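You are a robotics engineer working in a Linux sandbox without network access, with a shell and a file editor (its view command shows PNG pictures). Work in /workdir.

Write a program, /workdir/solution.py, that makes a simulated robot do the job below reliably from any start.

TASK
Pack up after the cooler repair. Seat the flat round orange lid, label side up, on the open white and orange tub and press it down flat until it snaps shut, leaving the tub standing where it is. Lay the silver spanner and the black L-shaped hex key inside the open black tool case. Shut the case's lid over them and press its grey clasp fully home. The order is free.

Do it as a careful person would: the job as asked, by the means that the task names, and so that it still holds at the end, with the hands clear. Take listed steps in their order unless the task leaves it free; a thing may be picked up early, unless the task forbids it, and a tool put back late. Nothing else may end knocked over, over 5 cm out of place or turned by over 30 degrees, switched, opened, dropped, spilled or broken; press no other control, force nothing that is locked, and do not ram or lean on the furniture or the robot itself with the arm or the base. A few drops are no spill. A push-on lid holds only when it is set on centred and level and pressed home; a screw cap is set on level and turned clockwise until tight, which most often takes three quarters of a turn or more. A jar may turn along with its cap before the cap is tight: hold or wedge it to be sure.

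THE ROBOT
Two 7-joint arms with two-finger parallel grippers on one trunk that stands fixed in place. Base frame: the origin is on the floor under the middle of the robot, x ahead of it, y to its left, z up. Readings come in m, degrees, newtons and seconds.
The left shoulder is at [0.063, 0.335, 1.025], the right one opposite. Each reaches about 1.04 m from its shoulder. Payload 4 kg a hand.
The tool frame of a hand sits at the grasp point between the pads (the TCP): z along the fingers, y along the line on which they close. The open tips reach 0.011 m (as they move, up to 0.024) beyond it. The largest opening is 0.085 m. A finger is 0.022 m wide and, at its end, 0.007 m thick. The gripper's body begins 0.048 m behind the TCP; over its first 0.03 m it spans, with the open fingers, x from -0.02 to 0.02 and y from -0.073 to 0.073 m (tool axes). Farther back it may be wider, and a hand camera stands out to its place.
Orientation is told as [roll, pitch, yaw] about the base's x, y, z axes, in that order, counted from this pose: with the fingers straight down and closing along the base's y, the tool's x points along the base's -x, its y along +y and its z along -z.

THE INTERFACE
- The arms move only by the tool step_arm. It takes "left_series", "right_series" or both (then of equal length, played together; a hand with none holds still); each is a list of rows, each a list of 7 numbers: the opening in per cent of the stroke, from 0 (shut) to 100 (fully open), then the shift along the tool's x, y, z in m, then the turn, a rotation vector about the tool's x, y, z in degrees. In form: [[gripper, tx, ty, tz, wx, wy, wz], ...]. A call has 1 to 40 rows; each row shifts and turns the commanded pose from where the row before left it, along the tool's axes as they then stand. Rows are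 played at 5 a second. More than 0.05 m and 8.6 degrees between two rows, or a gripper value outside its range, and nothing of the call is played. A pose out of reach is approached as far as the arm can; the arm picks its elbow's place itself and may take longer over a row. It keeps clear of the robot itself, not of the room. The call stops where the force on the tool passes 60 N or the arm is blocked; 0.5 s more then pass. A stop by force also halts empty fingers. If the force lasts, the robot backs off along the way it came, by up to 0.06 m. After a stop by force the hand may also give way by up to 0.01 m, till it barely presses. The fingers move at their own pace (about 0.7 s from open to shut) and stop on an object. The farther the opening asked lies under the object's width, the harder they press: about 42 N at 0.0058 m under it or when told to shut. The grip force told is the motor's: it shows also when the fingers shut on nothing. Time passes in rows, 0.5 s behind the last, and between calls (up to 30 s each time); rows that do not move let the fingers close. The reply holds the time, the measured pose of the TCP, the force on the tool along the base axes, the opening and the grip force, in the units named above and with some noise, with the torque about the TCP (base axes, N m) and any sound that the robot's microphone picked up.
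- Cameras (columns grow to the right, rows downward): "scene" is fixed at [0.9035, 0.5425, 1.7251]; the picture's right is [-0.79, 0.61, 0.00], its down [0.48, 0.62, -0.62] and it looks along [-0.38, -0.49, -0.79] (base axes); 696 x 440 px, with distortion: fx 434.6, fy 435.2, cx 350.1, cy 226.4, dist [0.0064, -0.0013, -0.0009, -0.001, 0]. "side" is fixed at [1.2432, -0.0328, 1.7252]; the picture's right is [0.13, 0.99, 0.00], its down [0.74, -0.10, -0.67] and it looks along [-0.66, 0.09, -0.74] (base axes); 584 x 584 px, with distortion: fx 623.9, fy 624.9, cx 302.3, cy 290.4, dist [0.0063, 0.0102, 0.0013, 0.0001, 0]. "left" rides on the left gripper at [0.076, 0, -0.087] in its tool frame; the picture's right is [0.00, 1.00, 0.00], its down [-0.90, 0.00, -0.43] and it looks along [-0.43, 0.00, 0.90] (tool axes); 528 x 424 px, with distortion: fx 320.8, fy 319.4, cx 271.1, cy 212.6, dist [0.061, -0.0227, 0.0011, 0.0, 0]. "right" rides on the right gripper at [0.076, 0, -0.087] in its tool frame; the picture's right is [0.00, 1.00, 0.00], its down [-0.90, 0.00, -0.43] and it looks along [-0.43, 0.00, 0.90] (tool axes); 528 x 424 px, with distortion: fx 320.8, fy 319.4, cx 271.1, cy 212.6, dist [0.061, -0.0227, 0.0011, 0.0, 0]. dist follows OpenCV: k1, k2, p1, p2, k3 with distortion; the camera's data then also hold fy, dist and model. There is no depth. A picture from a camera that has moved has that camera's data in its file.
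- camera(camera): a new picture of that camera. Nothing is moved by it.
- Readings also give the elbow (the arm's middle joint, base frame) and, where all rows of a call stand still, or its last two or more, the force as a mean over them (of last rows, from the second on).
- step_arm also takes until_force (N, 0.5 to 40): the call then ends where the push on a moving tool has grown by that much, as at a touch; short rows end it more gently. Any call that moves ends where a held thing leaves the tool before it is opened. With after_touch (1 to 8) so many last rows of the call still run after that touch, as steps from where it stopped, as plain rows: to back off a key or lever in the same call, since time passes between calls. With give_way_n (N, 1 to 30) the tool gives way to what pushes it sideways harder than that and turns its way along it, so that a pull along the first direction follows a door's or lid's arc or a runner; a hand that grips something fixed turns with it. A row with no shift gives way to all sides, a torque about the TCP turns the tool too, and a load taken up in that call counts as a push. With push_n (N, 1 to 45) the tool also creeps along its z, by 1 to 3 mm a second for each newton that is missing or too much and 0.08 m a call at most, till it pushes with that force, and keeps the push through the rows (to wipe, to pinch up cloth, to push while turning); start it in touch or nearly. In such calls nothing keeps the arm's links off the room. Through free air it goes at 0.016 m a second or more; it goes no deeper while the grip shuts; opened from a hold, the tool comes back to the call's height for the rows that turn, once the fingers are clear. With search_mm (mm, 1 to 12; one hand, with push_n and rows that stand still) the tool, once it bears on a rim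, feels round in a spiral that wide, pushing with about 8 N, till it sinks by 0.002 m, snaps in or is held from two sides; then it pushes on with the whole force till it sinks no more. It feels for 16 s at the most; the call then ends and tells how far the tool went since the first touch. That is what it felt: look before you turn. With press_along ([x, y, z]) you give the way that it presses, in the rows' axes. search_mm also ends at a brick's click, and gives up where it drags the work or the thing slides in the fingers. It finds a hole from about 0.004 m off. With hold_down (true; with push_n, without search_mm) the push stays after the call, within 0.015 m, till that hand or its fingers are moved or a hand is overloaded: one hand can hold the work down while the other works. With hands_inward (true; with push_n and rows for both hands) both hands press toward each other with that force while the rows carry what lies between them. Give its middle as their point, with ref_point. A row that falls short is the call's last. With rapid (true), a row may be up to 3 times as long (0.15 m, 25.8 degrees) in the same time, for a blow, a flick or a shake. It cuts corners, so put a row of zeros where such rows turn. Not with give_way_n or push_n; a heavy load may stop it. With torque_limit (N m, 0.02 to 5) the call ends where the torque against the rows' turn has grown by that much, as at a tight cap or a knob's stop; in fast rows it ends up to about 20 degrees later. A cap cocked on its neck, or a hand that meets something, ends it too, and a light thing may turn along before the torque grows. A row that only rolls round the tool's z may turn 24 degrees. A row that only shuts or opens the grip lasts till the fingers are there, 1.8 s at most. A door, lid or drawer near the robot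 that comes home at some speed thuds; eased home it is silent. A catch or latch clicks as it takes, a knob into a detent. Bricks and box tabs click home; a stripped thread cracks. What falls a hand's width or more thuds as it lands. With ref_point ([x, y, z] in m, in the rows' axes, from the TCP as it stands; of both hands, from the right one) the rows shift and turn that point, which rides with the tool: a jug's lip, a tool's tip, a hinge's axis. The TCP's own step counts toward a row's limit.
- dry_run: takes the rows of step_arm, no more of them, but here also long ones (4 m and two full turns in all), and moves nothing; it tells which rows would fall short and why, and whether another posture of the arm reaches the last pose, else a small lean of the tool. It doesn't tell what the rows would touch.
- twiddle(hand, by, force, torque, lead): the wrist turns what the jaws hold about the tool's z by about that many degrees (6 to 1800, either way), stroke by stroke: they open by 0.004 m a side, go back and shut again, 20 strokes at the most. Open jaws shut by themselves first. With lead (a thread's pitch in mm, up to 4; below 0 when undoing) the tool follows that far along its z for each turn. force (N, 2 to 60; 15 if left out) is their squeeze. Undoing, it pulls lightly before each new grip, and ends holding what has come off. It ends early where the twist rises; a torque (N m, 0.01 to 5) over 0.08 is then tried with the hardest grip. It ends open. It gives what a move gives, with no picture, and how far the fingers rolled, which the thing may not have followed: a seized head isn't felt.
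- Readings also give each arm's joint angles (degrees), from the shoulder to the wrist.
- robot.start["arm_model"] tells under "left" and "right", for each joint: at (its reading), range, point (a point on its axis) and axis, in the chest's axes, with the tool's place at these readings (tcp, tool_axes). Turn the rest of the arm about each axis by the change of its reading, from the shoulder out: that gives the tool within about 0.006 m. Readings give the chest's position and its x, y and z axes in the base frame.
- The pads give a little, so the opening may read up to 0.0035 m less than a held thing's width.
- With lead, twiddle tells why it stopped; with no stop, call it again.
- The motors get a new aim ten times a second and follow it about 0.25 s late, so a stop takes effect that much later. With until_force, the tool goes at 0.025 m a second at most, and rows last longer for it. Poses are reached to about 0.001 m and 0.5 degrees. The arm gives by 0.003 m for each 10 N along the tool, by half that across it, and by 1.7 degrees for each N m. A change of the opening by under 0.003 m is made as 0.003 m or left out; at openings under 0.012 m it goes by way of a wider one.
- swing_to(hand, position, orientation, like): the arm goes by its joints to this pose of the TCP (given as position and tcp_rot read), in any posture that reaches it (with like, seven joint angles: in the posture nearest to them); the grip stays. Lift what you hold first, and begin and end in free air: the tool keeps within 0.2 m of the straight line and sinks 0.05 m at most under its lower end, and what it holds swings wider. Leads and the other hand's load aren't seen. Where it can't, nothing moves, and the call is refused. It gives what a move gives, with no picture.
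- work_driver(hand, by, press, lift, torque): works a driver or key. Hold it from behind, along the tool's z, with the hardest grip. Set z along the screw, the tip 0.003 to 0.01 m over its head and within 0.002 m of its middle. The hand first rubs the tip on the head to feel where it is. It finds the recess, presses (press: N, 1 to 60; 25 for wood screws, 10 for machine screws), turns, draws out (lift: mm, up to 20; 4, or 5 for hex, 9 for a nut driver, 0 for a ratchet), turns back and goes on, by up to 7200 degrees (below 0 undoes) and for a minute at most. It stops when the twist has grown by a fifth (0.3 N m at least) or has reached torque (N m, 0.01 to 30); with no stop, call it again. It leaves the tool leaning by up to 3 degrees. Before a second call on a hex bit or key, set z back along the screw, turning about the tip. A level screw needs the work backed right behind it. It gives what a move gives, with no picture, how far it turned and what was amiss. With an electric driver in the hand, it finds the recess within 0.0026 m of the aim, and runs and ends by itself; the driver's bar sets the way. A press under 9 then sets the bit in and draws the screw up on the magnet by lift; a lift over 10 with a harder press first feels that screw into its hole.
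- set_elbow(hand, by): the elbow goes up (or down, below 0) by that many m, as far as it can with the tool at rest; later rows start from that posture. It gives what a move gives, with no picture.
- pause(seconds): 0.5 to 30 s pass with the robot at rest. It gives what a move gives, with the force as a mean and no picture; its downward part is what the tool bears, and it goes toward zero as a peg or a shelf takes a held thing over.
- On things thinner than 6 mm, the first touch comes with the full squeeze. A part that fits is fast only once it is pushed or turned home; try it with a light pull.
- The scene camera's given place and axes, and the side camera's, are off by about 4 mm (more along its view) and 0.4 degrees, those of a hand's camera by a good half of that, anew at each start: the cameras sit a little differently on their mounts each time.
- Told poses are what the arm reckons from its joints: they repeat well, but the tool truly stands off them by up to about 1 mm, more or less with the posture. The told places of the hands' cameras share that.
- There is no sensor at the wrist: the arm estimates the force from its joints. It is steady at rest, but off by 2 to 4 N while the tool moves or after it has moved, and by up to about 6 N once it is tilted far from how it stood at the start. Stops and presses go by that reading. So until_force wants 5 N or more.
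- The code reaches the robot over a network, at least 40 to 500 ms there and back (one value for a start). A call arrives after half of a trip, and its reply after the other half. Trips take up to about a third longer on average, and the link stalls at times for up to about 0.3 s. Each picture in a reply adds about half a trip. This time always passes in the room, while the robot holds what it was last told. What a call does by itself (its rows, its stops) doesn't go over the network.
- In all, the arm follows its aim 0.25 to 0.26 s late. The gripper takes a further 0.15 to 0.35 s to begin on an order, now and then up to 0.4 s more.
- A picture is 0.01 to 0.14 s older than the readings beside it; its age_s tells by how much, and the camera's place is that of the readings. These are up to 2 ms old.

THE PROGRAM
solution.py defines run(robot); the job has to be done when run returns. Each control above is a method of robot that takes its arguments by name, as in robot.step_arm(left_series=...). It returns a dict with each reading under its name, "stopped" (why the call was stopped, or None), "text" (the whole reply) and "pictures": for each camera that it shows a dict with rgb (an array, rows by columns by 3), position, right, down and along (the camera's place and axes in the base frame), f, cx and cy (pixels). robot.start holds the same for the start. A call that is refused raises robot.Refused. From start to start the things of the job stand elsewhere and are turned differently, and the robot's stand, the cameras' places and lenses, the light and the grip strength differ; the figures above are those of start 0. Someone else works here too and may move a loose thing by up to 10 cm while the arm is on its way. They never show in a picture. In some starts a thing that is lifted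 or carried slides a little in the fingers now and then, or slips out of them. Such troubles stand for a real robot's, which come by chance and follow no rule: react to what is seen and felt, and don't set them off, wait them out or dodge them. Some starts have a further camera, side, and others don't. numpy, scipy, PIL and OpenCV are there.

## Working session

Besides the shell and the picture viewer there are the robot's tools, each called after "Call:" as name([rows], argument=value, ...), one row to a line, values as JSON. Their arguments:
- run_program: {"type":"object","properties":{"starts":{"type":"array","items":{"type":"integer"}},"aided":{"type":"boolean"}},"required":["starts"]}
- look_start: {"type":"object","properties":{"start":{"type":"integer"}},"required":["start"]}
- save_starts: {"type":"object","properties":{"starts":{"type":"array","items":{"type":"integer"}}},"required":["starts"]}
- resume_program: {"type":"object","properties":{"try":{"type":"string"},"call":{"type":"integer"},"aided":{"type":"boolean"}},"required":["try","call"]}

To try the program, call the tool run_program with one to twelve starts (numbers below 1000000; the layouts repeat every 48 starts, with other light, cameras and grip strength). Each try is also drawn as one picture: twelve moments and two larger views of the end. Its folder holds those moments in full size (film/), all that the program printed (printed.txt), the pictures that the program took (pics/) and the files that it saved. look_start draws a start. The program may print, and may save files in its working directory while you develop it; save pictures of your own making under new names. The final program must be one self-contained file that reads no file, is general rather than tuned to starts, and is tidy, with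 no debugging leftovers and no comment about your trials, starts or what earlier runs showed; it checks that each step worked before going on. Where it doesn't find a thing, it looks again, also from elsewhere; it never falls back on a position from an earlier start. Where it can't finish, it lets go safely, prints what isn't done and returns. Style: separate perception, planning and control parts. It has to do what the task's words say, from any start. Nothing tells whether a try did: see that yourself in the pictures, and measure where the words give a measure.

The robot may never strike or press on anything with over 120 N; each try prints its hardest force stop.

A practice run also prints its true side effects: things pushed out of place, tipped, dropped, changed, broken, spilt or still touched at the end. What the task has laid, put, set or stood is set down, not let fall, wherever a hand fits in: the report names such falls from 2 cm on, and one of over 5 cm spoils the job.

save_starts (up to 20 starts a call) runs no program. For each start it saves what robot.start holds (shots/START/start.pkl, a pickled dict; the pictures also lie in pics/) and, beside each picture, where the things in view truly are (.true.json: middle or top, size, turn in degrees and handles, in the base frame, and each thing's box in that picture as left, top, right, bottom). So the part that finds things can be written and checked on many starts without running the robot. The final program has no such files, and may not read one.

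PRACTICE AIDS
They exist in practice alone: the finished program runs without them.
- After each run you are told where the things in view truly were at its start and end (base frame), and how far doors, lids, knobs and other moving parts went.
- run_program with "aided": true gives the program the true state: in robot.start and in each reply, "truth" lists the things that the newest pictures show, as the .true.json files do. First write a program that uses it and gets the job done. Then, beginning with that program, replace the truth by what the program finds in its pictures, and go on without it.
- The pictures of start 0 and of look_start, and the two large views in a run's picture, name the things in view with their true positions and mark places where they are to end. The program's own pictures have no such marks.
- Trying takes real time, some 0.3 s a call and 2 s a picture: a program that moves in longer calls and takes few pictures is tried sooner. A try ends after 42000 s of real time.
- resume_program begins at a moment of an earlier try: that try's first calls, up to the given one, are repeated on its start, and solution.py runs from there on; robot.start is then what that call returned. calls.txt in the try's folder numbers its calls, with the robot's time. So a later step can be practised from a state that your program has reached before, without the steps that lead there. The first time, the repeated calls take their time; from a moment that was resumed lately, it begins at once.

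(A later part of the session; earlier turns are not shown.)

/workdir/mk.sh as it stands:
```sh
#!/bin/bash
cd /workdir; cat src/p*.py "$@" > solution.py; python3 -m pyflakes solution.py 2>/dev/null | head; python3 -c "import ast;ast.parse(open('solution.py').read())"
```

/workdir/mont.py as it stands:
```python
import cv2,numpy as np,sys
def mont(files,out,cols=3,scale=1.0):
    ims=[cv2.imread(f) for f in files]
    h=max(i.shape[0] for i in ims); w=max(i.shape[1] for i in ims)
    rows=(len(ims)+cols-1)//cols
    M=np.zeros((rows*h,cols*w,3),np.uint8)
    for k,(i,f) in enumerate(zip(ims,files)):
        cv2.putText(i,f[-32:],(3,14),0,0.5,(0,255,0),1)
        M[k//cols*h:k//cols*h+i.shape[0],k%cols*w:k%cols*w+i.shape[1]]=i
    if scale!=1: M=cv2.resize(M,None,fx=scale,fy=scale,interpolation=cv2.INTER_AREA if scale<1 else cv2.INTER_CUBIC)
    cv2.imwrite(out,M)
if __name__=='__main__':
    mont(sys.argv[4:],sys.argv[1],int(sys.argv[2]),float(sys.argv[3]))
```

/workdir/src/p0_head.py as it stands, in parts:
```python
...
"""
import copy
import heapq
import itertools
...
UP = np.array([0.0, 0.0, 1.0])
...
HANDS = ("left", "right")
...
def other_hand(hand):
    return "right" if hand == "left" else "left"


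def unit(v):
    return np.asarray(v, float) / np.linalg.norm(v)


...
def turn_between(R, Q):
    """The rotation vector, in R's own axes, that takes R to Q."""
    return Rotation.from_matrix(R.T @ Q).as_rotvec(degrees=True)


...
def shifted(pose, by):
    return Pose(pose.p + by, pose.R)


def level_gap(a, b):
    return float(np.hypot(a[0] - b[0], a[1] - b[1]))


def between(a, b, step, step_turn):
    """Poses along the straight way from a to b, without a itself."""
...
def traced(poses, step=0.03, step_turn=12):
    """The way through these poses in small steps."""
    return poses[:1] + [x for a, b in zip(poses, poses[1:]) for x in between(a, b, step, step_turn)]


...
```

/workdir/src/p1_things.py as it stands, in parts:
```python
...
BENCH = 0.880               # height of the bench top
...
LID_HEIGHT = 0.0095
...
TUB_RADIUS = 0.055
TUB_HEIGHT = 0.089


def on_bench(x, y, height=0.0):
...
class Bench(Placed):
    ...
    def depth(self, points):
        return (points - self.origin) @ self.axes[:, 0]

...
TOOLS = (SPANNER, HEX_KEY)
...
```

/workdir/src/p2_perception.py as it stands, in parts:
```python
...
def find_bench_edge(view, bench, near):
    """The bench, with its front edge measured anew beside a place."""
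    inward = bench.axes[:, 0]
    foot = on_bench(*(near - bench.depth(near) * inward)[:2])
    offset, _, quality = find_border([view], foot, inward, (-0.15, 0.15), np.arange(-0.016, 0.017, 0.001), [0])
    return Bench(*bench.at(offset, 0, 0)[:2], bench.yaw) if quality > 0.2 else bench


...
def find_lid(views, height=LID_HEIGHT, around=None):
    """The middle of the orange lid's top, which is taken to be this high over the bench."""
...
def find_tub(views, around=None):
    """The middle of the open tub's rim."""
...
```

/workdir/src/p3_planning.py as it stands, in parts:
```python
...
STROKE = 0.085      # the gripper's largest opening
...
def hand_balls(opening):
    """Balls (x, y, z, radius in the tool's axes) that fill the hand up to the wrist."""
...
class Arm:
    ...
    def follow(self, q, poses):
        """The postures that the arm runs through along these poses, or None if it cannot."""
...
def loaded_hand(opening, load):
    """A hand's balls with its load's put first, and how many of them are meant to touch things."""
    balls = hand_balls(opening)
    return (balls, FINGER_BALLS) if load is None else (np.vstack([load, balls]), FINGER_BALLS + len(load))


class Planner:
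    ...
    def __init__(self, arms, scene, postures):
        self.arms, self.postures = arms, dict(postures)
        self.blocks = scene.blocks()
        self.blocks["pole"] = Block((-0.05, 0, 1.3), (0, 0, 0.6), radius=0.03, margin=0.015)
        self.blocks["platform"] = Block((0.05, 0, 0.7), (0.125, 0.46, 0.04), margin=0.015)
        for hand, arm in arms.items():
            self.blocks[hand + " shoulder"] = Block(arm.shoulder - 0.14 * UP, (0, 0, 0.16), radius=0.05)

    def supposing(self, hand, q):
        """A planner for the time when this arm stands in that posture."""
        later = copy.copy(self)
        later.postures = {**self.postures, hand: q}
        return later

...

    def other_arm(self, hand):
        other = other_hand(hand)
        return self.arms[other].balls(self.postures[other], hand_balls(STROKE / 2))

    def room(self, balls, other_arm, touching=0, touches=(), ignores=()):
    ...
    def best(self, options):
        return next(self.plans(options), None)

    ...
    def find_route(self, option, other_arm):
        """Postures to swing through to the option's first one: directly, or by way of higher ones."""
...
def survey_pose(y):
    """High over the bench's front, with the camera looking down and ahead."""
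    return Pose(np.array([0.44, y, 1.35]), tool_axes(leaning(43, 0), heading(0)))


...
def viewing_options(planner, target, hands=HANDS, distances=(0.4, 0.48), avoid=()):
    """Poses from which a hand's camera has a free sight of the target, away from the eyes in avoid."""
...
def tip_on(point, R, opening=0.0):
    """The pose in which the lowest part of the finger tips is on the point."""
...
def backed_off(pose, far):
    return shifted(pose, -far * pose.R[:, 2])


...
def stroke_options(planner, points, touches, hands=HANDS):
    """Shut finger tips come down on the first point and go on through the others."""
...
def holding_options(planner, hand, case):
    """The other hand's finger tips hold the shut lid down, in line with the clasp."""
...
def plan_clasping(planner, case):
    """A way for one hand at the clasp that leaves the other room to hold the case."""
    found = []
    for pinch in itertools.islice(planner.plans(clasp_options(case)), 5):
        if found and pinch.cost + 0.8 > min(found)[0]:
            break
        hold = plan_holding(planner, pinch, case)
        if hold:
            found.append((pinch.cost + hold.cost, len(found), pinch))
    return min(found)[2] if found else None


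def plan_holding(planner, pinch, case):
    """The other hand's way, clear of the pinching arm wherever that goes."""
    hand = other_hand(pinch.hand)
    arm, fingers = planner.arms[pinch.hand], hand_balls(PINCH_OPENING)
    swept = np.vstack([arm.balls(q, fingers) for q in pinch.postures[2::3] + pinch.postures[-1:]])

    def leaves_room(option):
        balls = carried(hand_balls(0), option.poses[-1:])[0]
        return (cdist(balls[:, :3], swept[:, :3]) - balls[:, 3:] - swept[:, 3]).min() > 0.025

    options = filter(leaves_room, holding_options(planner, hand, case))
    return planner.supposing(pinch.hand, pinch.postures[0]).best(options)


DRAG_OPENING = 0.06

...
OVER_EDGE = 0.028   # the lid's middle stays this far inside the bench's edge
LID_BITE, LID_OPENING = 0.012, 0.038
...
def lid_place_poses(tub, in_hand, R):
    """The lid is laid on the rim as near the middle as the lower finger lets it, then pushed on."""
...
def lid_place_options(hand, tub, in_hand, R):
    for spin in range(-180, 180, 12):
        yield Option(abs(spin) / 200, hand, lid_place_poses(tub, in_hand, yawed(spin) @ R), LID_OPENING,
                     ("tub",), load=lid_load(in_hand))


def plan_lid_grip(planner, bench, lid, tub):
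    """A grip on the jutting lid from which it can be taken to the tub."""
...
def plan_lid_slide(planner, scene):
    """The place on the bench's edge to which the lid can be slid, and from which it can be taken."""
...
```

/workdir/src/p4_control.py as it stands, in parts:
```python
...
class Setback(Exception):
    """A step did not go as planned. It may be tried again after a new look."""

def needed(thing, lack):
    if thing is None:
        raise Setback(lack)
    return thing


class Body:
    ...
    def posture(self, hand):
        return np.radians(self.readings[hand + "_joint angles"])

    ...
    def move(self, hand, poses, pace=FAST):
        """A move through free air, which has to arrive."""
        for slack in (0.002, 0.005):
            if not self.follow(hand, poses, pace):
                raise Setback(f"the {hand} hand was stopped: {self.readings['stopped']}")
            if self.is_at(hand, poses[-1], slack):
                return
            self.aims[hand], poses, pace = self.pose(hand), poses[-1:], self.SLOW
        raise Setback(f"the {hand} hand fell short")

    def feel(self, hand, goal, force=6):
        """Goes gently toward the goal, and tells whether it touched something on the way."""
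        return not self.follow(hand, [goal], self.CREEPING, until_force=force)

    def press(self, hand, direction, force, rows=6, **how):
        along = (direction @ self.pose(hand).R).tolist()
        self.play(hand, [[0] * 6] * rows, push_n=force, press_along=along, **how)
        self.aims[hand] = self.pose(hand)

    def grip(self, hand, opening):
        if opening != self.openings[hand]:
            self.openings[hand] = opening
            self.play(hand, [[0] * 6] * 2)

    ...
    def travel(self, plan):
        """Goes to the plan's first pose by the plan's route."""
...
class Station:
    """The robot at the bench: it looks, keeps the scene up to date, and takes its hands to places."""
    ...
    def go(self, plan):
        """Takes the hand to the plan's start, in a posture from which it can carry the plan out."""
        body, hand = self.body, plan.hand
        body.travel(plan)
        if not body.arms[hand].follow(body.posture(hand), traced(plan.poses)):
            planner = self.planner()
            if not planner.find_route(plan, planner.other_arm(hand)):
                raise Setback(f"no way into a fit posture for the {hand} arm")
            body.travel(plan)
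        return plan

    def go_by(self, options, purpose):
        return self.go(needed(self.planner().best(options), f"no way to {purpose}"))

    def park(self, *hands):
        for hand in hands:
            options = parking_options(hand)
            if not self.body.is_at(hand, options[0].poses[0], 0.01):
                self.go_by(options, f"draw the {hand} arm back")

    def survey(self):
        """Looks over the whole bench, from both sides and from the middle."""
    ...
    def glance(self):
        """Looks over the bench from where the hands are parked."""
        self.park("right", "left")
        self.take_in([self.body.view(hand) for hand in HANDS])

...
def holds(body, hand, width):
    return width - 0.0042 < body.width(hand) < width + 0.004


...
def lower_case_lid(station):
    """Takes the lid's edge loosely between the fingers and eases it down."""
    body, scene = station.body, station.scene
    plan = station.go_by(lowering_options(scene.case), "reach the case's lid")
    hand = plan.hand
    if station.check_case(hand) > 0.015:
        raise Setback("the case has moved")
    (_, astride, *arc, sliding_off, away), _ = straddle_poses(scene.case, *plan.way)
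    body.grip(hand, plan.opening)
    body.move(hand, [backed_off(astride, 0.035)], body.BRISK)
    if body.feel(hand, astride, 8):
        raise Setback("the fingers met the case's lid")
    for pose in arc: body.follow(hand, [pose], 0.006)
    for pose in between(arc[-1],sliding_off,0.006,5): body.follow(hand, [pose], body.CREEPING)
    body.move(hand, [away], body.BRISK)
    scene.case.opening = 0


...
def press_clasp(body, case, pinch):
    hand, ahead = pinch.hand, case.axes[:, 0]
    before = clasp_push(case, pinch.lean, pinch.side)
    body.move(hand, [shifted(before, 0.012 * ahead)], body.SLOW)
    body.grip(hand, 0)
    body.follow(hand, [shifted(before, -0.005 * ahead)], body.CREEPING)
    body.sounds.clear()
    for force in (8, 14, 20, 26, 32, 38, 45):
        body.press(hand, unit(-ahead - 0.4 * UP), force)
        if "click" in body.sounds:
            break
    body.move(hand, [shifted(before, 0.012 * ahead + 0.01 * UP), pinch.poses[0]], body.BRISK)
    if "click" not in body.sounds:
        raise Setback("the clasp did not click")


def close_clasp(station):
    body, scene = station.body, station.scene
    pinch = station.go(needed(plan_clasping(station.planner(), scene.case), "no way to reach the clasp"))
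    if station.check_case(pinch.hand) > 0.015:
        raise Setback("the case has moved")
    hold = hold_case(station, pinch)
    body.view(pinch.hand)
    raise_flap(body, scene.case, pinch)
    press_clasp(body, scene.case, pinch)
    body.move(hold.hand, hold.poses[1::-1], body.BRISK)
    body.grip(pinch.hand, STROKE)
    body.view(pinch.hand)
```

View /workdir/runs/019_start4/film.png

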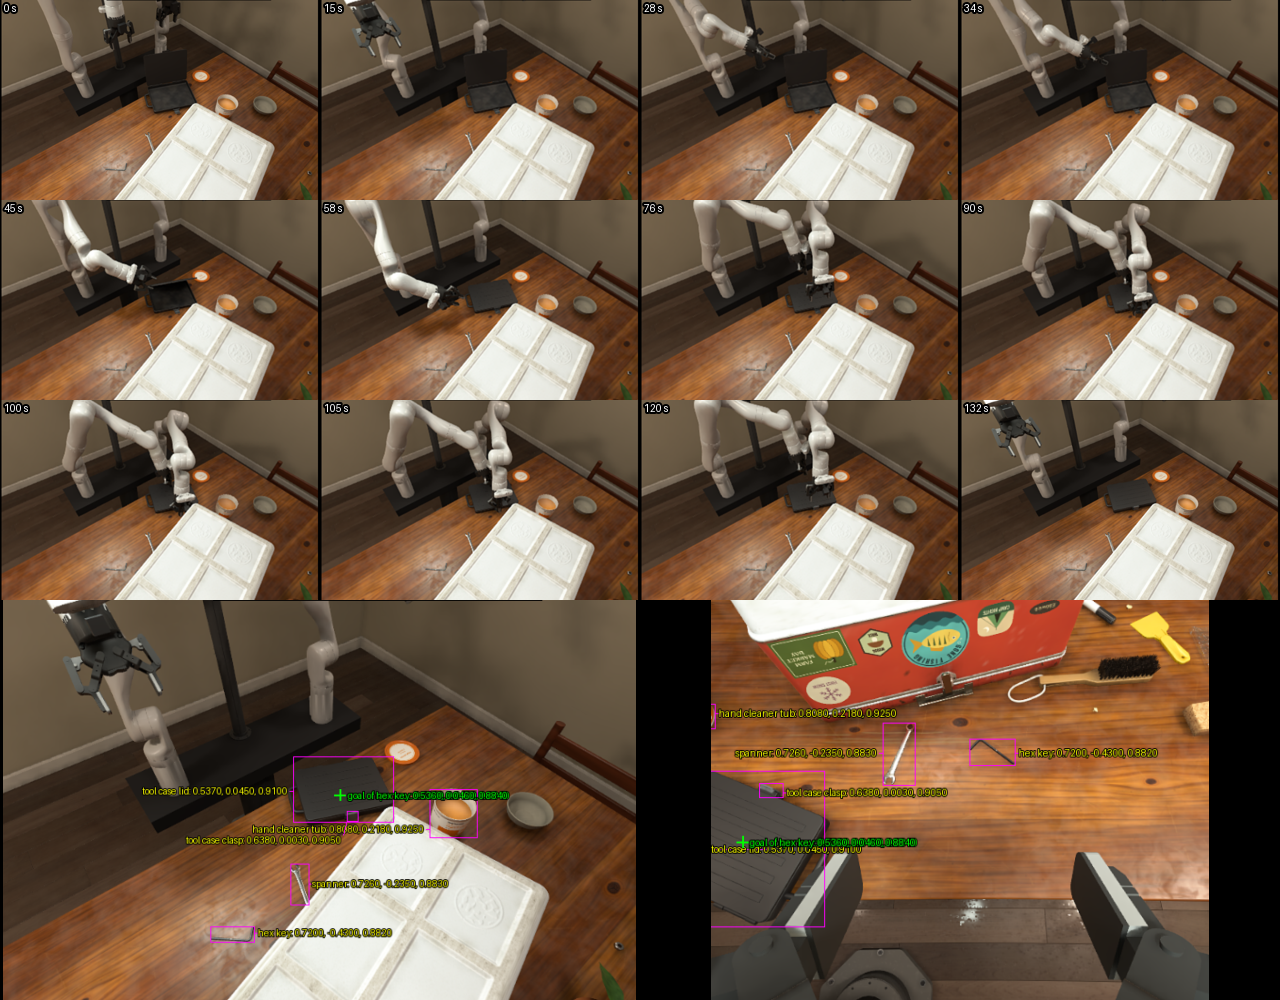

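```bash
cd /workdir; python3 - <<'EOF'
p='src/p3_planning.py'; s=open(p).read()
s=s.replace('''        self.arms, self.postures = arms, dict(postures)
''','''        self.arms, self.postures, self.reserved = arms, dict(postures), {}
''')
s=s.replace('''    def other_arm(self, hand):
        other = other_hand(hand)
        return self.arms[other].balls(self.postures[other], hand_balls(STROKE / 2))
''','''    def reserving(self, plan):
        """A planner for the other arm, which keeps out of all the room that this plan needs."""
        later, arm = copy.copy(self), self.arms[plan.hand]
        balls = loaded_hand(plan.opening, plan.load)[0]
        postures = [self.postures[plan.hand], *plan.postures[::3], plan.postures[-1]]
        later.reserved = {plan.hand: np.vstack([arm.balls(q, balls) for q in postures])}
        return later

    def other_arm(self, hand):
        other = other_hand(hand)
        if other in self.reserved:
            return self.reserved[other]
        return self.arms[other].balls(self.postures[other], hand_balls(STROKE / 2))
''')
a=s.index("def plan_holding"); b=s.index("DRAG_OPENING = ")
s=s[:a]+'''def plan_holding(planner, pinch, case):
    later = planner.supposing(pinch.hand, pinch.postures[0]).reserving(pinch)
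    return later.best(holding_options(planner, other_hand(pinch.hand), case))


'''+s[b:]
s=s.replace("        hold = plan_holding(planner, pinch, case)\n","        hold = plan_holding(planner, pinch, case)\n")
open(p,'w').write(s)

p='src/p1_things.py'; s=open(p).read()
s=s.replace("TUB_HEIGHT = 0.089\n","TUB_HEIGHT = 0.089\nLID_ON_TUB = 0.094          # height of the lid's top while it lies loose on the tub\n")
open(p,'w').write(s)

p='src/p4_control.py'; s=open(p).read()
s=s.replace('''def needed(thing, lack):''','''class FellShort(Setback):
    """The arm did not reach a pose by the way that it was sent."""


def needed(thing, lack):''')
s=s.replace('''raise Setback(f"the {hand} hand fell short")''','''raise FellShort(f"the {hand} hand fell short")''')
s=s.replace('''        body.travel(plan)
        if not body.arms[hand].follow(body.posture(hand), traced(plan.poses)):
            planner = self.planner()
            if not planner.find_route(plan, planner.other_arm(hand)):
                raise Setback(f"no way into a fit posture for the {hand} arm")
            body.travel(plan)
        return plan
''','''        with contextlib.suppress(FellShort):
            body.travel(plan)
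            if body.arms[hand].follow(body.posture(hand), traced(plan.poses)):
                return plan
        planner = self.planner()
        if not planner.find_route(plan, planner.other_arm(hand)):
            raise Setback(f"no way into a fit posture for the {hand} arm")
        body.travel(plan)
        return plan
''')
s=s.replace('''    for pose in arc: body.follow(hand, [pose], 0.006)
    for pose in between(arc[-1],sliding_off,0.006,5): body.follow(hand, [pose], body.CREEPING)
''','''    body.move(hand, arc, 0.006)
    body.move(hand, [sliding_off], body.CREEPING)
''')
s=s.replace('''    def grip(self, hand, opening):''','''    def ease_off(self, hand, shift):
        """Leaves a thing that the hand has pressed on, without sliding along it."""
        self.follow(hand, [shifted(self.aims[hand], shift)], self.SLOW)
        self.aims[hand] = self.pose(hand)

    def grip(self, hand, opening):''')
s=s.replace('''    body.move(hand, [shifted(before, 0.012 * ahead + 0.01 * UP), pinch.poses[0]], body.BRISK)
''','''    body.ease_off(hand, 0.025 * unit(ahead + 0.4 * UP))
    body.move(hand, pinch.poses[:1], body.BRISK)
''')
s=s.replace('''    body.move(hold.hand, hold.poses[1::-1], body.BRISK)
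''','''    body.ease_off(hold.hand, 0.04 * UP)
    body.move(hold.hand, hold.poses[:1], body.BRISK)
''')
s+='''

# ---------------------------------------------------------------- the orange lid

def come_down_on(body, hand, point, R):
    """Shut finger tips feel for a top at this point; tells how much higher they found it, or None."""
    nominal = tip_on(point, R)
    body.grip(hand, 0)
    body.move(hand, [shifted(nominal, 0.014 * UP)], body.BRISK)
    return body.pose(hand).p[2] - nominal.p[2] if body.feel(hand, shifted(nominal, -0.008 * UP)) else None


def slide_lid(station):
    """Draws the lid with a finger tip until its rim juts over the bench's edge."""
    body, scene = station.body, station.scene
    goal = needed(plan_lid_slide(station.planner(), scene), "no way to take the lid")
    plan = station.go_by(stroke_options(station.planner(), [scene.lid, goal], ("lid", "bench")), "slide the lid")
    hand, R = plan.hand, plan.poses[0].R
    for _ in range(3):
        view = body.view(hand)
        lid = needed(find_lid([view], around=scene.lid), "the lid is not where it was")
        if level_gap(lid, scene.lid) > 0.025:
            raise Setback("the lid has moved")
        scene.lid, scene.bench = lid, find_bench_edge(view, scene.bench, goal)
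        if abs(scene.bench.depth(lid) - OVER_EDGE) < 0.005 and level_gap(lid, goal) < 0.02:
            return
        goal = goal - (scene.bench.depth(goal) - OVER_EDGE) * scene.bench.axes[:, 0]
        higher = come_down_on(body, hand, lid, R)
        if higher is None or abs(higher) > 0.005:
            raise Setback("the lid is not felt where it was seen")
        bearing = shifted(body.pose(hand), -0.003 * UP)
        drawn = shifted(bearing, goal - lid + 0.002 * unit(goal - lid))
        body.follow(hand, [bearing, drawn], 0.006)
        body.move(hand, [shifted(drawn, 0.02 * UP), backed_off(drawn, 0.12)], body.BRISK)
        body.grip(hand, STROKE)
        scene.lid = goal
    raise Setback("the lid does not follow the finger")


def take_lid(station):
    """Takes the jutting lid by its rim; gives the hand, and the lid's place in its axes."""
    body, scene = station.body, station.scene
    plan = station.go(needed(plan_lid_grip(station.planner(), scene.bench, scene.lid, scene.tub),
                             "no way to take the lid"))
    hand, (_, grip, *lifted) = plan.hand, plan.poses
    body.grip(hand, plan.opening)
    if body.feel(hand, grip, 8):
        raise Setback("the fingers met something at the lid")
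    body.grip(hand, 0)
    if not holds(body, hand, LID_HEIGHT):
        raise Setback("the lid is not in the fingers")
    body.move(hand, lifted, body.SLOW)
    in_hand, scene.lid = (scene.lid - grip.p) @ grip.R, None
    return hand, in_hand


def bring_lid(station, hand, in_hand):
    """Brings the lid beside the tub, where the other hand's camera measures both; gives the way to lay it."""
    body, scene, watcher = station.body, station.scene, other_hand(hand)
    R = body.aims[hand].R
    for _ in range(3):
        plan = station.go_by(lid_place_options(hand, scene.tub, in_hand, R), "bring the lid to the tub")
        hover = plan.poses[0]
        lid = hover.p + hover.R @ in_hand
        planner = station.planner().reserving(plan)
        station.go_by(viewing_options(planner, (lid + scene.tub) / 2, [watcher]), "watch the lid")
        view = body.view(watcher)
        lid = needed(find_lid([view], lid[2] - BENCH, lid), "the lid is not seen in the fingers")
        in_hand = (lid - body.pose(hand).p) @ hover.R
        before, scene.tub = scene.tub, needed(find_tub([view]), "the tub is not seen")
        if level_gap(before, scene.tub) < 0.02:
            return lid_place_poses(scene.tub, in_hand, hover.R)
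        station.park(watcher)
    raise Setback("the tub does not stay put")


def lay_lid(station):
    body, scene = station.body, station.scene
    hand, in_hand = take_lid(station)
    _, above, laid, clear, before, pushed, away = bring_lid(station, hand, in_hand)
    body.move(hand, [above], body.SLOW)
    if not holds(body, hand, LID_HEIGHT):
        raise Setback("the lid has slipped out")
    body.feel(hand, laid, 8)
    body.view(other_hand(hand))
    body.grip(hand, LID_OPENING)
    body.move(hand, [clear], body.SLOW)
    body.grip(hand, 0)
    body.move(hand, [before], body.SLOW)
    body.view(other_hand(hand))
    body.follow(hand, [pushed], 0.002, until_force=10)
    body.move(hand, [before, away], body.SLOW)
    scene.lid = needed(find_lid([body.view(other_hand(hand))], LID_ON_TUB, scene.tub), "the lid is not on the tub")
    print("lid off", (scene.lid - scene.tub).round(4))
    station.park(other_hand(hand), hand)


def press_lid(station):
    body, scene = station.body, station.scene
    plan = station.go_by(stroke_options(station.planner(), [scene.lid], ("lid", "tub")), "press the lid")
    hand, R = plan.hand, plan.poses[0].R
    lid = needed(find_lid([body.view(hand)], LID_ON_TUB, scene.lid), "the lid is not on the tub")
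    higher = needed(come_down_on(body, hand, lid, R), "the lid is not felt where it was seen")
    body.sounds.clear()
    for force in (15, 22, 29, 36, 45):
        body.press(hand, -UP, force)
        if "snap" in body.sounds:
            break
    body.ease_off(hand, 0.025 * UP)
    after = come_down_on(body, hand, lid, R)
    print("pressed", force, body.sounds, higher, after)
    body.move(hand, [plan.poses[-2], plan.poses[-1]], body.BRISK)
'''
open(p,'w').write(s)
p='src/p0_head.py'; s=open(p).read()
s=s.replace("import copy\n","import contextlib\nimport copy\n")
open(p,'w').write(s)
EOF
cat > dev/j3.py <<'EOF'


def run(robot):
    st=Station(robot); b=st.body
    g=survey_pose(-0.38); way=traced([b.aims['right'],g],0.035,8); r=robot.dry_run(right_series=[[100.]+[float(x) for x in (*(y.p-x.p)@x.R,*turn_between(x.R,y.R))] for x,y in zip(way,way[1:])]); print({k:str(v)[:900] for k,v in r.items()})
    st.survey()
    st.scene.stowed={k:st.scene.tools[k] for k in TOOLS}
    lower_case_lid(st); st.glance()
    slide_lid(st); st.park(*HANDS)
    lay_lid(st)
    press_lid(st); st.park(*HANDS)
EOF
./mk.sh dev/j3.py dev/trace.py
```

```text
(no output)
```

Call:
run_program(starts=[15,3], aided=true)

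```text
start 15: the program ran to its end; ended at 181 s after 76 calls; force stops 0; side effects: none; picture: runs/020_start15/film.png
truly, at the start (base frame, m): hand cleaner tub middle [0.614, 0.464, 0.925], turned 150.0 degrees; spanner middle [0.748, -0.229, 0.883], turned 10.0 degrees; tool case top [0.793, 0.106, 0.884], turned -36.0 degrees; hex key middle [0.516, -0.485, 0.882], turned -38.0 degrees; tool case lid middle [0.707, 0.168, 1.01], turned to 92.1 degrees (shut 0.0, open 105.0); tool case clasp middle [0.888, 0.037, 0.889], turned to 75.0 degrees (shut 0.0, open 75.0)
truly, at the end (base frame, m): hand cleaner tub middle [0.614, 0.464, 0.925], turned 151.0 degrees; spanner middle [0.748, -0.229, 0.883], turned 10.0 degrees; tool case top [0.793, 0.112, 0.884], turned -37.0 degrees; hex key middle [0.516, -0.485, 0.882], turned -38.0 degrees; tool case lid middle [0.794, 0.111, 0.91], turned to -0.0 degrees (shut 0.0, open 105.0); tool case clasp middle [0.887, 0.04, 0.889], turned to 75.0 degrees (shut 0.0, open 75.0); lid middle [0.614, 0.464, 0.968], turned -78.0 degrees
truly, parts that move: tool case lid turns from 0 (shut) to 105 (open) degrees: 92.1 at the start, -0 to 92.1 on the way, -0 at the end; tool case clasp turns from 0 (shut) to 75 (open) degrees: 75 at the start, 75 to 75 on the way, 75 at the end; plain end carrying handle turns from 0 (shut) to 168 (open) degrees: -0 at the start, -0 to -0 on the way, -0 at the end; cooler latch turns from 0 (shut) to 90 (open) degrees: -0 at the start, -0 to -0 on the way, -0 at the end; cooler lid turns from 0 (shut) to 100 (open) degrees: -0 at the start, -0 to -0 on the way, -0 at the end
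{'stopped': 'None', 'text': 'right hand would fall short: row 6, 7, 8, 9, 10, 11, 12, 13, 14, 15, 16, 17, 18, 19, 20, 21, 22, 23 (row 6: joint 6, 7 at its end (1 is at the shoulder); short by 0.013 m and 10.0 degrees; another posture of the arm reaches the last pose)', 'right hand would fall short': 'row 6, 7, 8, 9, 10, 11, 12, 13, 14, 15, 16, 17, 18, 19, 20, 21, 22, 23 (row 6: joint 6, 7 at its end (1 is at the shoulder); short by 0.013 m and 10.0 degrees; another posture of the arm reaches the last pose)', 'truth': "[{'name': 'hand cleaner tub', 'centre': [0.614, 0.464, 0.925], 'size': [0.11, 0.11, 0.089], 'yaw': 150.0, 'tilt': 0, 'foot_top_z': [0.88, 0.969]}, {'name': 'spanner', 'centre': [0.748, -0.229, 0.883], 'size': [0.148, 0.025, 0.008], 'yaw': 10.0, 'tilt': 1, 'foot_top_z': [0.878, 0.888], 'handles': [[0.749, -0.23, 0.883]]}, {'name': 'tool case', 'top': [0.793, 0.106, 0.884], 'size': [0.18, 0.24], 'yaw': -36.0}, {'name': 'hex key', 'centre': [0.516, -0.485, 0.882], 'size': [0.095, 0.036, 0.005], 'yaw': -38.0, 'tilt': 0, 'foot_top_z': [0.88, 0.885], 'handles': [[0.499, -0.491, 0.882]]}, {'name': 'tool case lid', 'centre': [0.707, 0.168, 1.01], 'handles': [[0.704, 0.17, 1.115]], 'moves': 'turns', 'axis': [-0.59, -0.81, 0.0], 'pivot': [0.711, 0.165, 0.908], 'now': 92.1, 'shut_open': [0.0, 105.0]}, {'name': 'tool case clasp', 'centre': [0.888, 0.037, 0.889], 'handles': [[0.898, 0.03, 0.891]], 'm", 'pictures': '{}'}
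lid off [ 0.     -0.0027  0.005 ]
pressed 29 ['snap'] -0.00023635208501671112 -0.00143635208501669

start 3: the program ran to its end; ended at 175 s after 76 calls; force stops 0; side effects: none; picture: runs/020_start3/film.png
truly, at the start (base frame, m): hand cleaner tub middle [0.75, 0.282, 0.925], turned 104.0 degrees; spanner middle [0.771, -0.16, 0.883], turned 15.0 degrees; tool case top [0.592, 0.042, 0.884], turned 80.0 degrees; hex key middle [0.626, -0.305, 0.882], turned 28.0 degrees; tool case lid middle [0.574, -0.063, 1.01], turned to 92.1 degrees (shut 0.0, open 105.0); tool case clasp middle [0.612, 0.158, 0.889], turned to 75.0 degrees (shut 0.0, open 75.0); tool case middle [0.61, 0.042, 0.893], turned 80.0 degrees; lid middle [0.57, 0.32, 0.885], turned -90.0 degrees
truly, at the end (base frame, m): hand cleaner tub middle [0.75, 0.282, 0.925], turned 104.0 degrees; spanner middle [0.771, -0.16, 0.883], turned 15.0 degrees; tool case top [0.595, 0.04, 0.884], turned 80.0 degrees; hex key middle [0.626, -0.305, 0.882], turned 28.0 degrees; tool case lid middle [0.595, 0.041, 0.91], turned to -0.0 degrees (shut 0.0, open 105.0); tool case clasp middle [0.615, 0.156, 0.889], turned to 75.0 degrees (shut 0.0, open 75.0)
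truly, parts that move: tool case lid turns from 0 (shut) to 105 (open) degrees: 92.1 at the start, -0 to 92.1 on the way, -0 at the end; tool case clasp turns from 0 (shut) to 75 (open) degrees: 75 at the start, 75 to 75 on the way, 75 at the end; cooler latch turns from 0 (shut) to 90 (open) degrees: -0 at the start, -0 to -0 on the way, -0 at the end; plain end carrying handle turns from 0 (shut) to 168 (open) degrees: -0 at the start, -0 to -0 on the way, -0 at the end
{'stopped': 'None', 'text': 'right hand would fall short: row 5, 6, 7, 8, 9, 10, 11, 12, 13, 14, 15, 16, 17, 18, 19, 20, 21, 22, 23 (row 5: joint 6, 7 at its end (1 is at the shoulder); short by 0.005 m and 3.0 degrees; another posture of the arm reaches the last pose)', 'right hand would fall short': 'row 5, 6, 7, 8, 9, 10, 11, 12, 13, 14, 15, 16, 17, 18, 19, 20, 21, 22, 23 (row 5: joint 6, 7 at its end (1 is at the shoulder); short by 0.005 m and 3.0 degrees; another posture of the arm reaches the last pose)', 'truth': "[{'name': 'hand cleaner tub', 'centre': [0.75, 0.282, 0.925], 'size': [0.11, 0.11, 0.089], 'yaw': 104.0, 'tilt': 0, 'foot_top_z': [0.88, 0.969]}, {'name': 'spanner', 'centre': [0.771, -0.16, 0.883], 'size': [0.148, 0.025, 0.008], 'yaw': 15.0, 'tilt': 1, 'foot_top_z': [0.878, 0.888], 'handles': [[0.772, -0.161, 0.883]]}, {'name': 'tool case', 'top': [0.592, 0.042, 0.884], 'size': [0.18, 0.24], 'yaw': 80.0}, {'name': 'hex key', 'centre': [0.626, -0.305, 0.882], 'size': [0.095, 0.036, 0.005], 'yaw': 28.0, 'tilt': 0, 'foot_top_z': [0.88, 0.885], 'handles': [[0.625, -0.323, 0.882]]}, {'name': 'tool case lid', 'centre': [0.574, -0.063, 1.01], 'handles': [[0.573, -0.066, 1.115]], 'moves': 'turns', 'axis': [0.98, -0.17, 0.0], 'pivot': [0.574, -0.058, 0.908], 'now': 92.1, 'shut_open': [0.0, 105.0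]}, {'name': 'tool case clasp', 'centre': [0.612, 0.158, 0.889], 'handles': [[0.615, 0.17, 0.891]], 'm", 'pictures': '{}'}
lid off [0.0006 0.0005 0.005 ]
pressed 22 ['snap'] -0.00039222687439877113 -0.001492226874398761
```

```bash
cd /workdir; grep -n -A100 plan_lid_slide runs/020_start3/trace.txt | cut -c1-210 | sed 's/ | \(ler latch\|ooler\|ng handle\|ed cooler\|ware bowl\|ging\).*//' | cut -d- -f2-;  python3 mont.py tmp/m1.png 4 0.75 $(ls runs/020_start3/pics/*.png | tail -7) $(ls runs/020_start15/pics/*.png | tail -5)
```

```text
38:      plan_lid_slide [0.5057 0.3211 0.8895] 0.8s
25 72 move<travel<go l [0.5676, 0.3211, 1.0337] F [0.3, -1.6, -0.8] w 0.0853   
26 VIEW 6 left slide_lid 
      find_lid [0.5704 0.32   0.8895] 0.1s
      find_bench_edge [0.4804 0.6513] 0.2  0.0s
27 75 grip<come_down_on<slide_lid l [0.5673, 0.3213, 1.0335] F [0.2, -1.8, -0.6] w 0.0   
28 76 move<come_down_on<slide_lid l [0.5706, 0.3205, 0.9274] F [-0.5, -1.3, -0.8] w 0.0   
29 79 feel<come_down_on<slide_lid l [0.571, 0.32, 0.9132] F [0.4, 0.0, -0.7] w 0.0 stopped in row 8 (left hand): the force on the tool changed by as much  
30 82 slide_lid l [0.5095, 0.3212, 0.9132] F [1.7, -1.2, 5.0] w 0.0    | lid [[0.512 0.321 0.885] -90.0 0]
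31 84 move<slide_lid l [0.5075, 0.3217, 1.0307] F [1.7, -1.3, -1.3] w 0.0   
32 86 grip<slide_lid l [0.5075, 0.3218, 1.0305] F [1.7, -1.2, -1.3] w 0.0853   
33 VIEW 7 left slide_lid 
      find_lid [0.5124 0.3213 0.8895] 0.1s
      find_bench_edge [0.4801 0.6513] 0.2  0.0s
34 89 move<travel<go l [0.4394, 0.3588, 1.3512] F [-1.4, -0.3, -1.0] w 0.0853   
      plan_lid_grip right 0.70 {} 0.8s
35 94 swing<travel<go r [0.558, -0.3342, 1.1042] F [1.3, -2.3, -2.0] w 0.0853   
36 97 swing<travel<go r [0.6079, -0.0835, 1.0747] F [2.3, -2.3, -0.2] w 0.0853   
37 99 swing<travel<go r [0.4023, 0.2695, 0.9858] F [2.8, 0.5, 0.6] w 0.0853   
38 101 swing<travel<go r [0.4029, 0.2697, 0.8862] F [0.5, 1.6, 1.4] w 0.0853   
39 103 grip<take_lid<lay_lid r [0.4029, 0.2697, 0.8858] F [0.5, 1.4, 1.3] w 0.038   
40 107 feel<take_lid<lay_lid r [0.4482, 0.2903, 0.8857] F [-0.4, 1.4, 0.4] w 0.038   
41 108 grip<take_lid<lay_lid r [0.4472, 0.2912, 0.8859] F [0.2, 1.3, 0.8] w 0.0092    | lid [[0.512 0.321 0.885] -90.0 1]
42 112 move<take_lid<lay_lid r [0.4972, 0.2909, 0.9808] F [1.1, 1.9, -1.0] w 0.0092    | lid [[0.562 0.321 0.98] -90.0 1]
43 114 move<travel<go r [0.554, 0.2363, 0.9991] F [0.6, 0.1, 0.9] w 0.0092    | lid [[0.624 0.252 0.998] -102.0 1]
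44 117 move<travel<go l [0.6094, 0.275, 1.2777] F [-2.0, 0.3, 0.1] w 0.0853    | lid [[0.623 0.252 0.998] -102.0 1]
45 VIEW 8 left bring_lid<lay_lid 
      find_lid [0.624  0.2529 1.0031] 0.1s
      find_tub [0.7481 0.2825 0.969 ] 0.1s
46 121 move<lay_lid r [0.6652, 0.2623, 0.9994] F [0.3, -0.4, 0.3] w 0.0092    | lid [[0.735 0.278 0.998] -102.0 2]
47 123 feel<lay_lid r [0.6651, 0.262, 0.9756] F [0.4, 0.3, 2.6] w 0.0092    | lid [[0.735 0.278 0.975] -102.0 1]
48 VIEW 9 left lay_lid 
49 125 grip<lay_lid r [0.6648, 0.2621, 0.9737] F [0.4, 0.7, 0.4] w 0.0384    | lid [[0.734 0.278 0.972] -102.0 7]
50 127 move<lay_lid r [0.6306, 0.2548, 0.9743] F [1.3, -0.2, 1.2] w 0.0384   
51 128 grip<lay_lid r [0.6307, 0.2547, 0.9743] F [1.2, -0.2, 1.1] w 0.0   
52 129 move<lay_lid r [0.6398, 0.2565, 0.9672] F [0.6, 0.4, 0.6] w 0.0   
53 VIEW 10 left lay_lid 
54 133 lay_lid r [0.6689, 0.2634, 0.9681] F [-0.3, 0.4, 0.9] w 0.0    | lid [[0.748 0.281 0.98] -103.0 14]
55 136 move<lay_lid r [0.5909, 0.2452, 0.9885] F [1.6, 2.3, -0.4] w 0.0    | lid [[0.75 0.282 0.969] -102.0 0]
56 VIEW 11 left lay_lid 
      find_lid [0.7486 0.283  0.974 ] 0.1s
57 139 move<travel<go l [0.441, 0.3583, 1.3495] F [-0.9, 0.0, 0.4] w 0.0853   
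58 140 move<travel<go l [0.4392, 0.3602, 1.3509] F [0.4, -0.6, 1.4] w 0.0853   
59 142 grip<travel<go r [0.5912, 0.2453, 0.9882] F [1.8, 1.6, 0.1] w 0.0853   
60 147 move<travel<go r [0.4385, -0.3811, 1.35] F [2.0, 0.0, 0.4] w 0.0853   
61 151 move<travel<go l [0.7033, 0.2876, 1.1126] F [-1.7, -1.4, -1.1] w 0.0853   
62 152 move<travel<go l [0.7056, 0.2852, 1.1117] F [-2.8, -0.1, -1.3] w 0.0853   
63 VIEW 12 left press_lid 
      find_lid [0.7498 0.2819 0.974 ] 0.1s
64 155 grip<come_down_on<press_lid l [0.7056, 0.2853, 1.1118] F [-2.8, -0.1, -1.4] w 0.0   
65 156 move<come_down_on<press_lid l [0.7519, 0.2813, 1.0148] F [0.0, -0.7, -0.1] w 0.0   
66 159 feel<come_down_on<press_lid l [0.7517, 0.2812, 1.0002] F [0.4, -1.4, 0.8] w 0.0 stopped in row 8 (left hand): the force on the tool changed by as much  
67 161 press<press_lid l [0.7521, 0.2809, 0.9997] F [-2.0, -2.2, 14.1] w 0.0    | lid [[0.751 0.282 0.969] -102.0 0]
68 162 press<press_lid l [0.7515, 0.2806, 0.9985] F [-5.1, -1.0, 21.7] w 0.0  ['heard: snap']  | lid [[0.75 0.282 0.968] -102.0 0]
69 164 ease_off<press_lid l [0.7512, 0.2809, 1.0033] F [0.4, -1.8, -1.1] w 0.0   
70 165 move<come_down_on<press_lid l [0.7515, 0.2822, 1.015] F [-2.0, 0.2, -1.7] w 0.0   
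71 167 feel<come_down_on<press_lid l [0.7511, 0.2819, 0.9991] F [-1.2, 0.8, 2.0] w 0.0 stopped in row 8 (left hand): the force on the tool changed by as much  
72 169 move<press_lid l [0.7133, 0.2864, 1.093] F [0.0, -1.1, -1.4] w 0.0   
73 171 grip<travel<go l [0.7133, 0.2864, 1.0933] F [0.0, -1.1, -0.8] w 0.0853   
74 174 move<travel<go l [0.4412, 0.3617, 1.3513] F [-0.2, -2.2, 0.4] w 0.0853   
75 175 move<travel<go l [0.4413, 0.36, 1.3494] F [0.0, -1.9, -0.2] w 0.0853   
```

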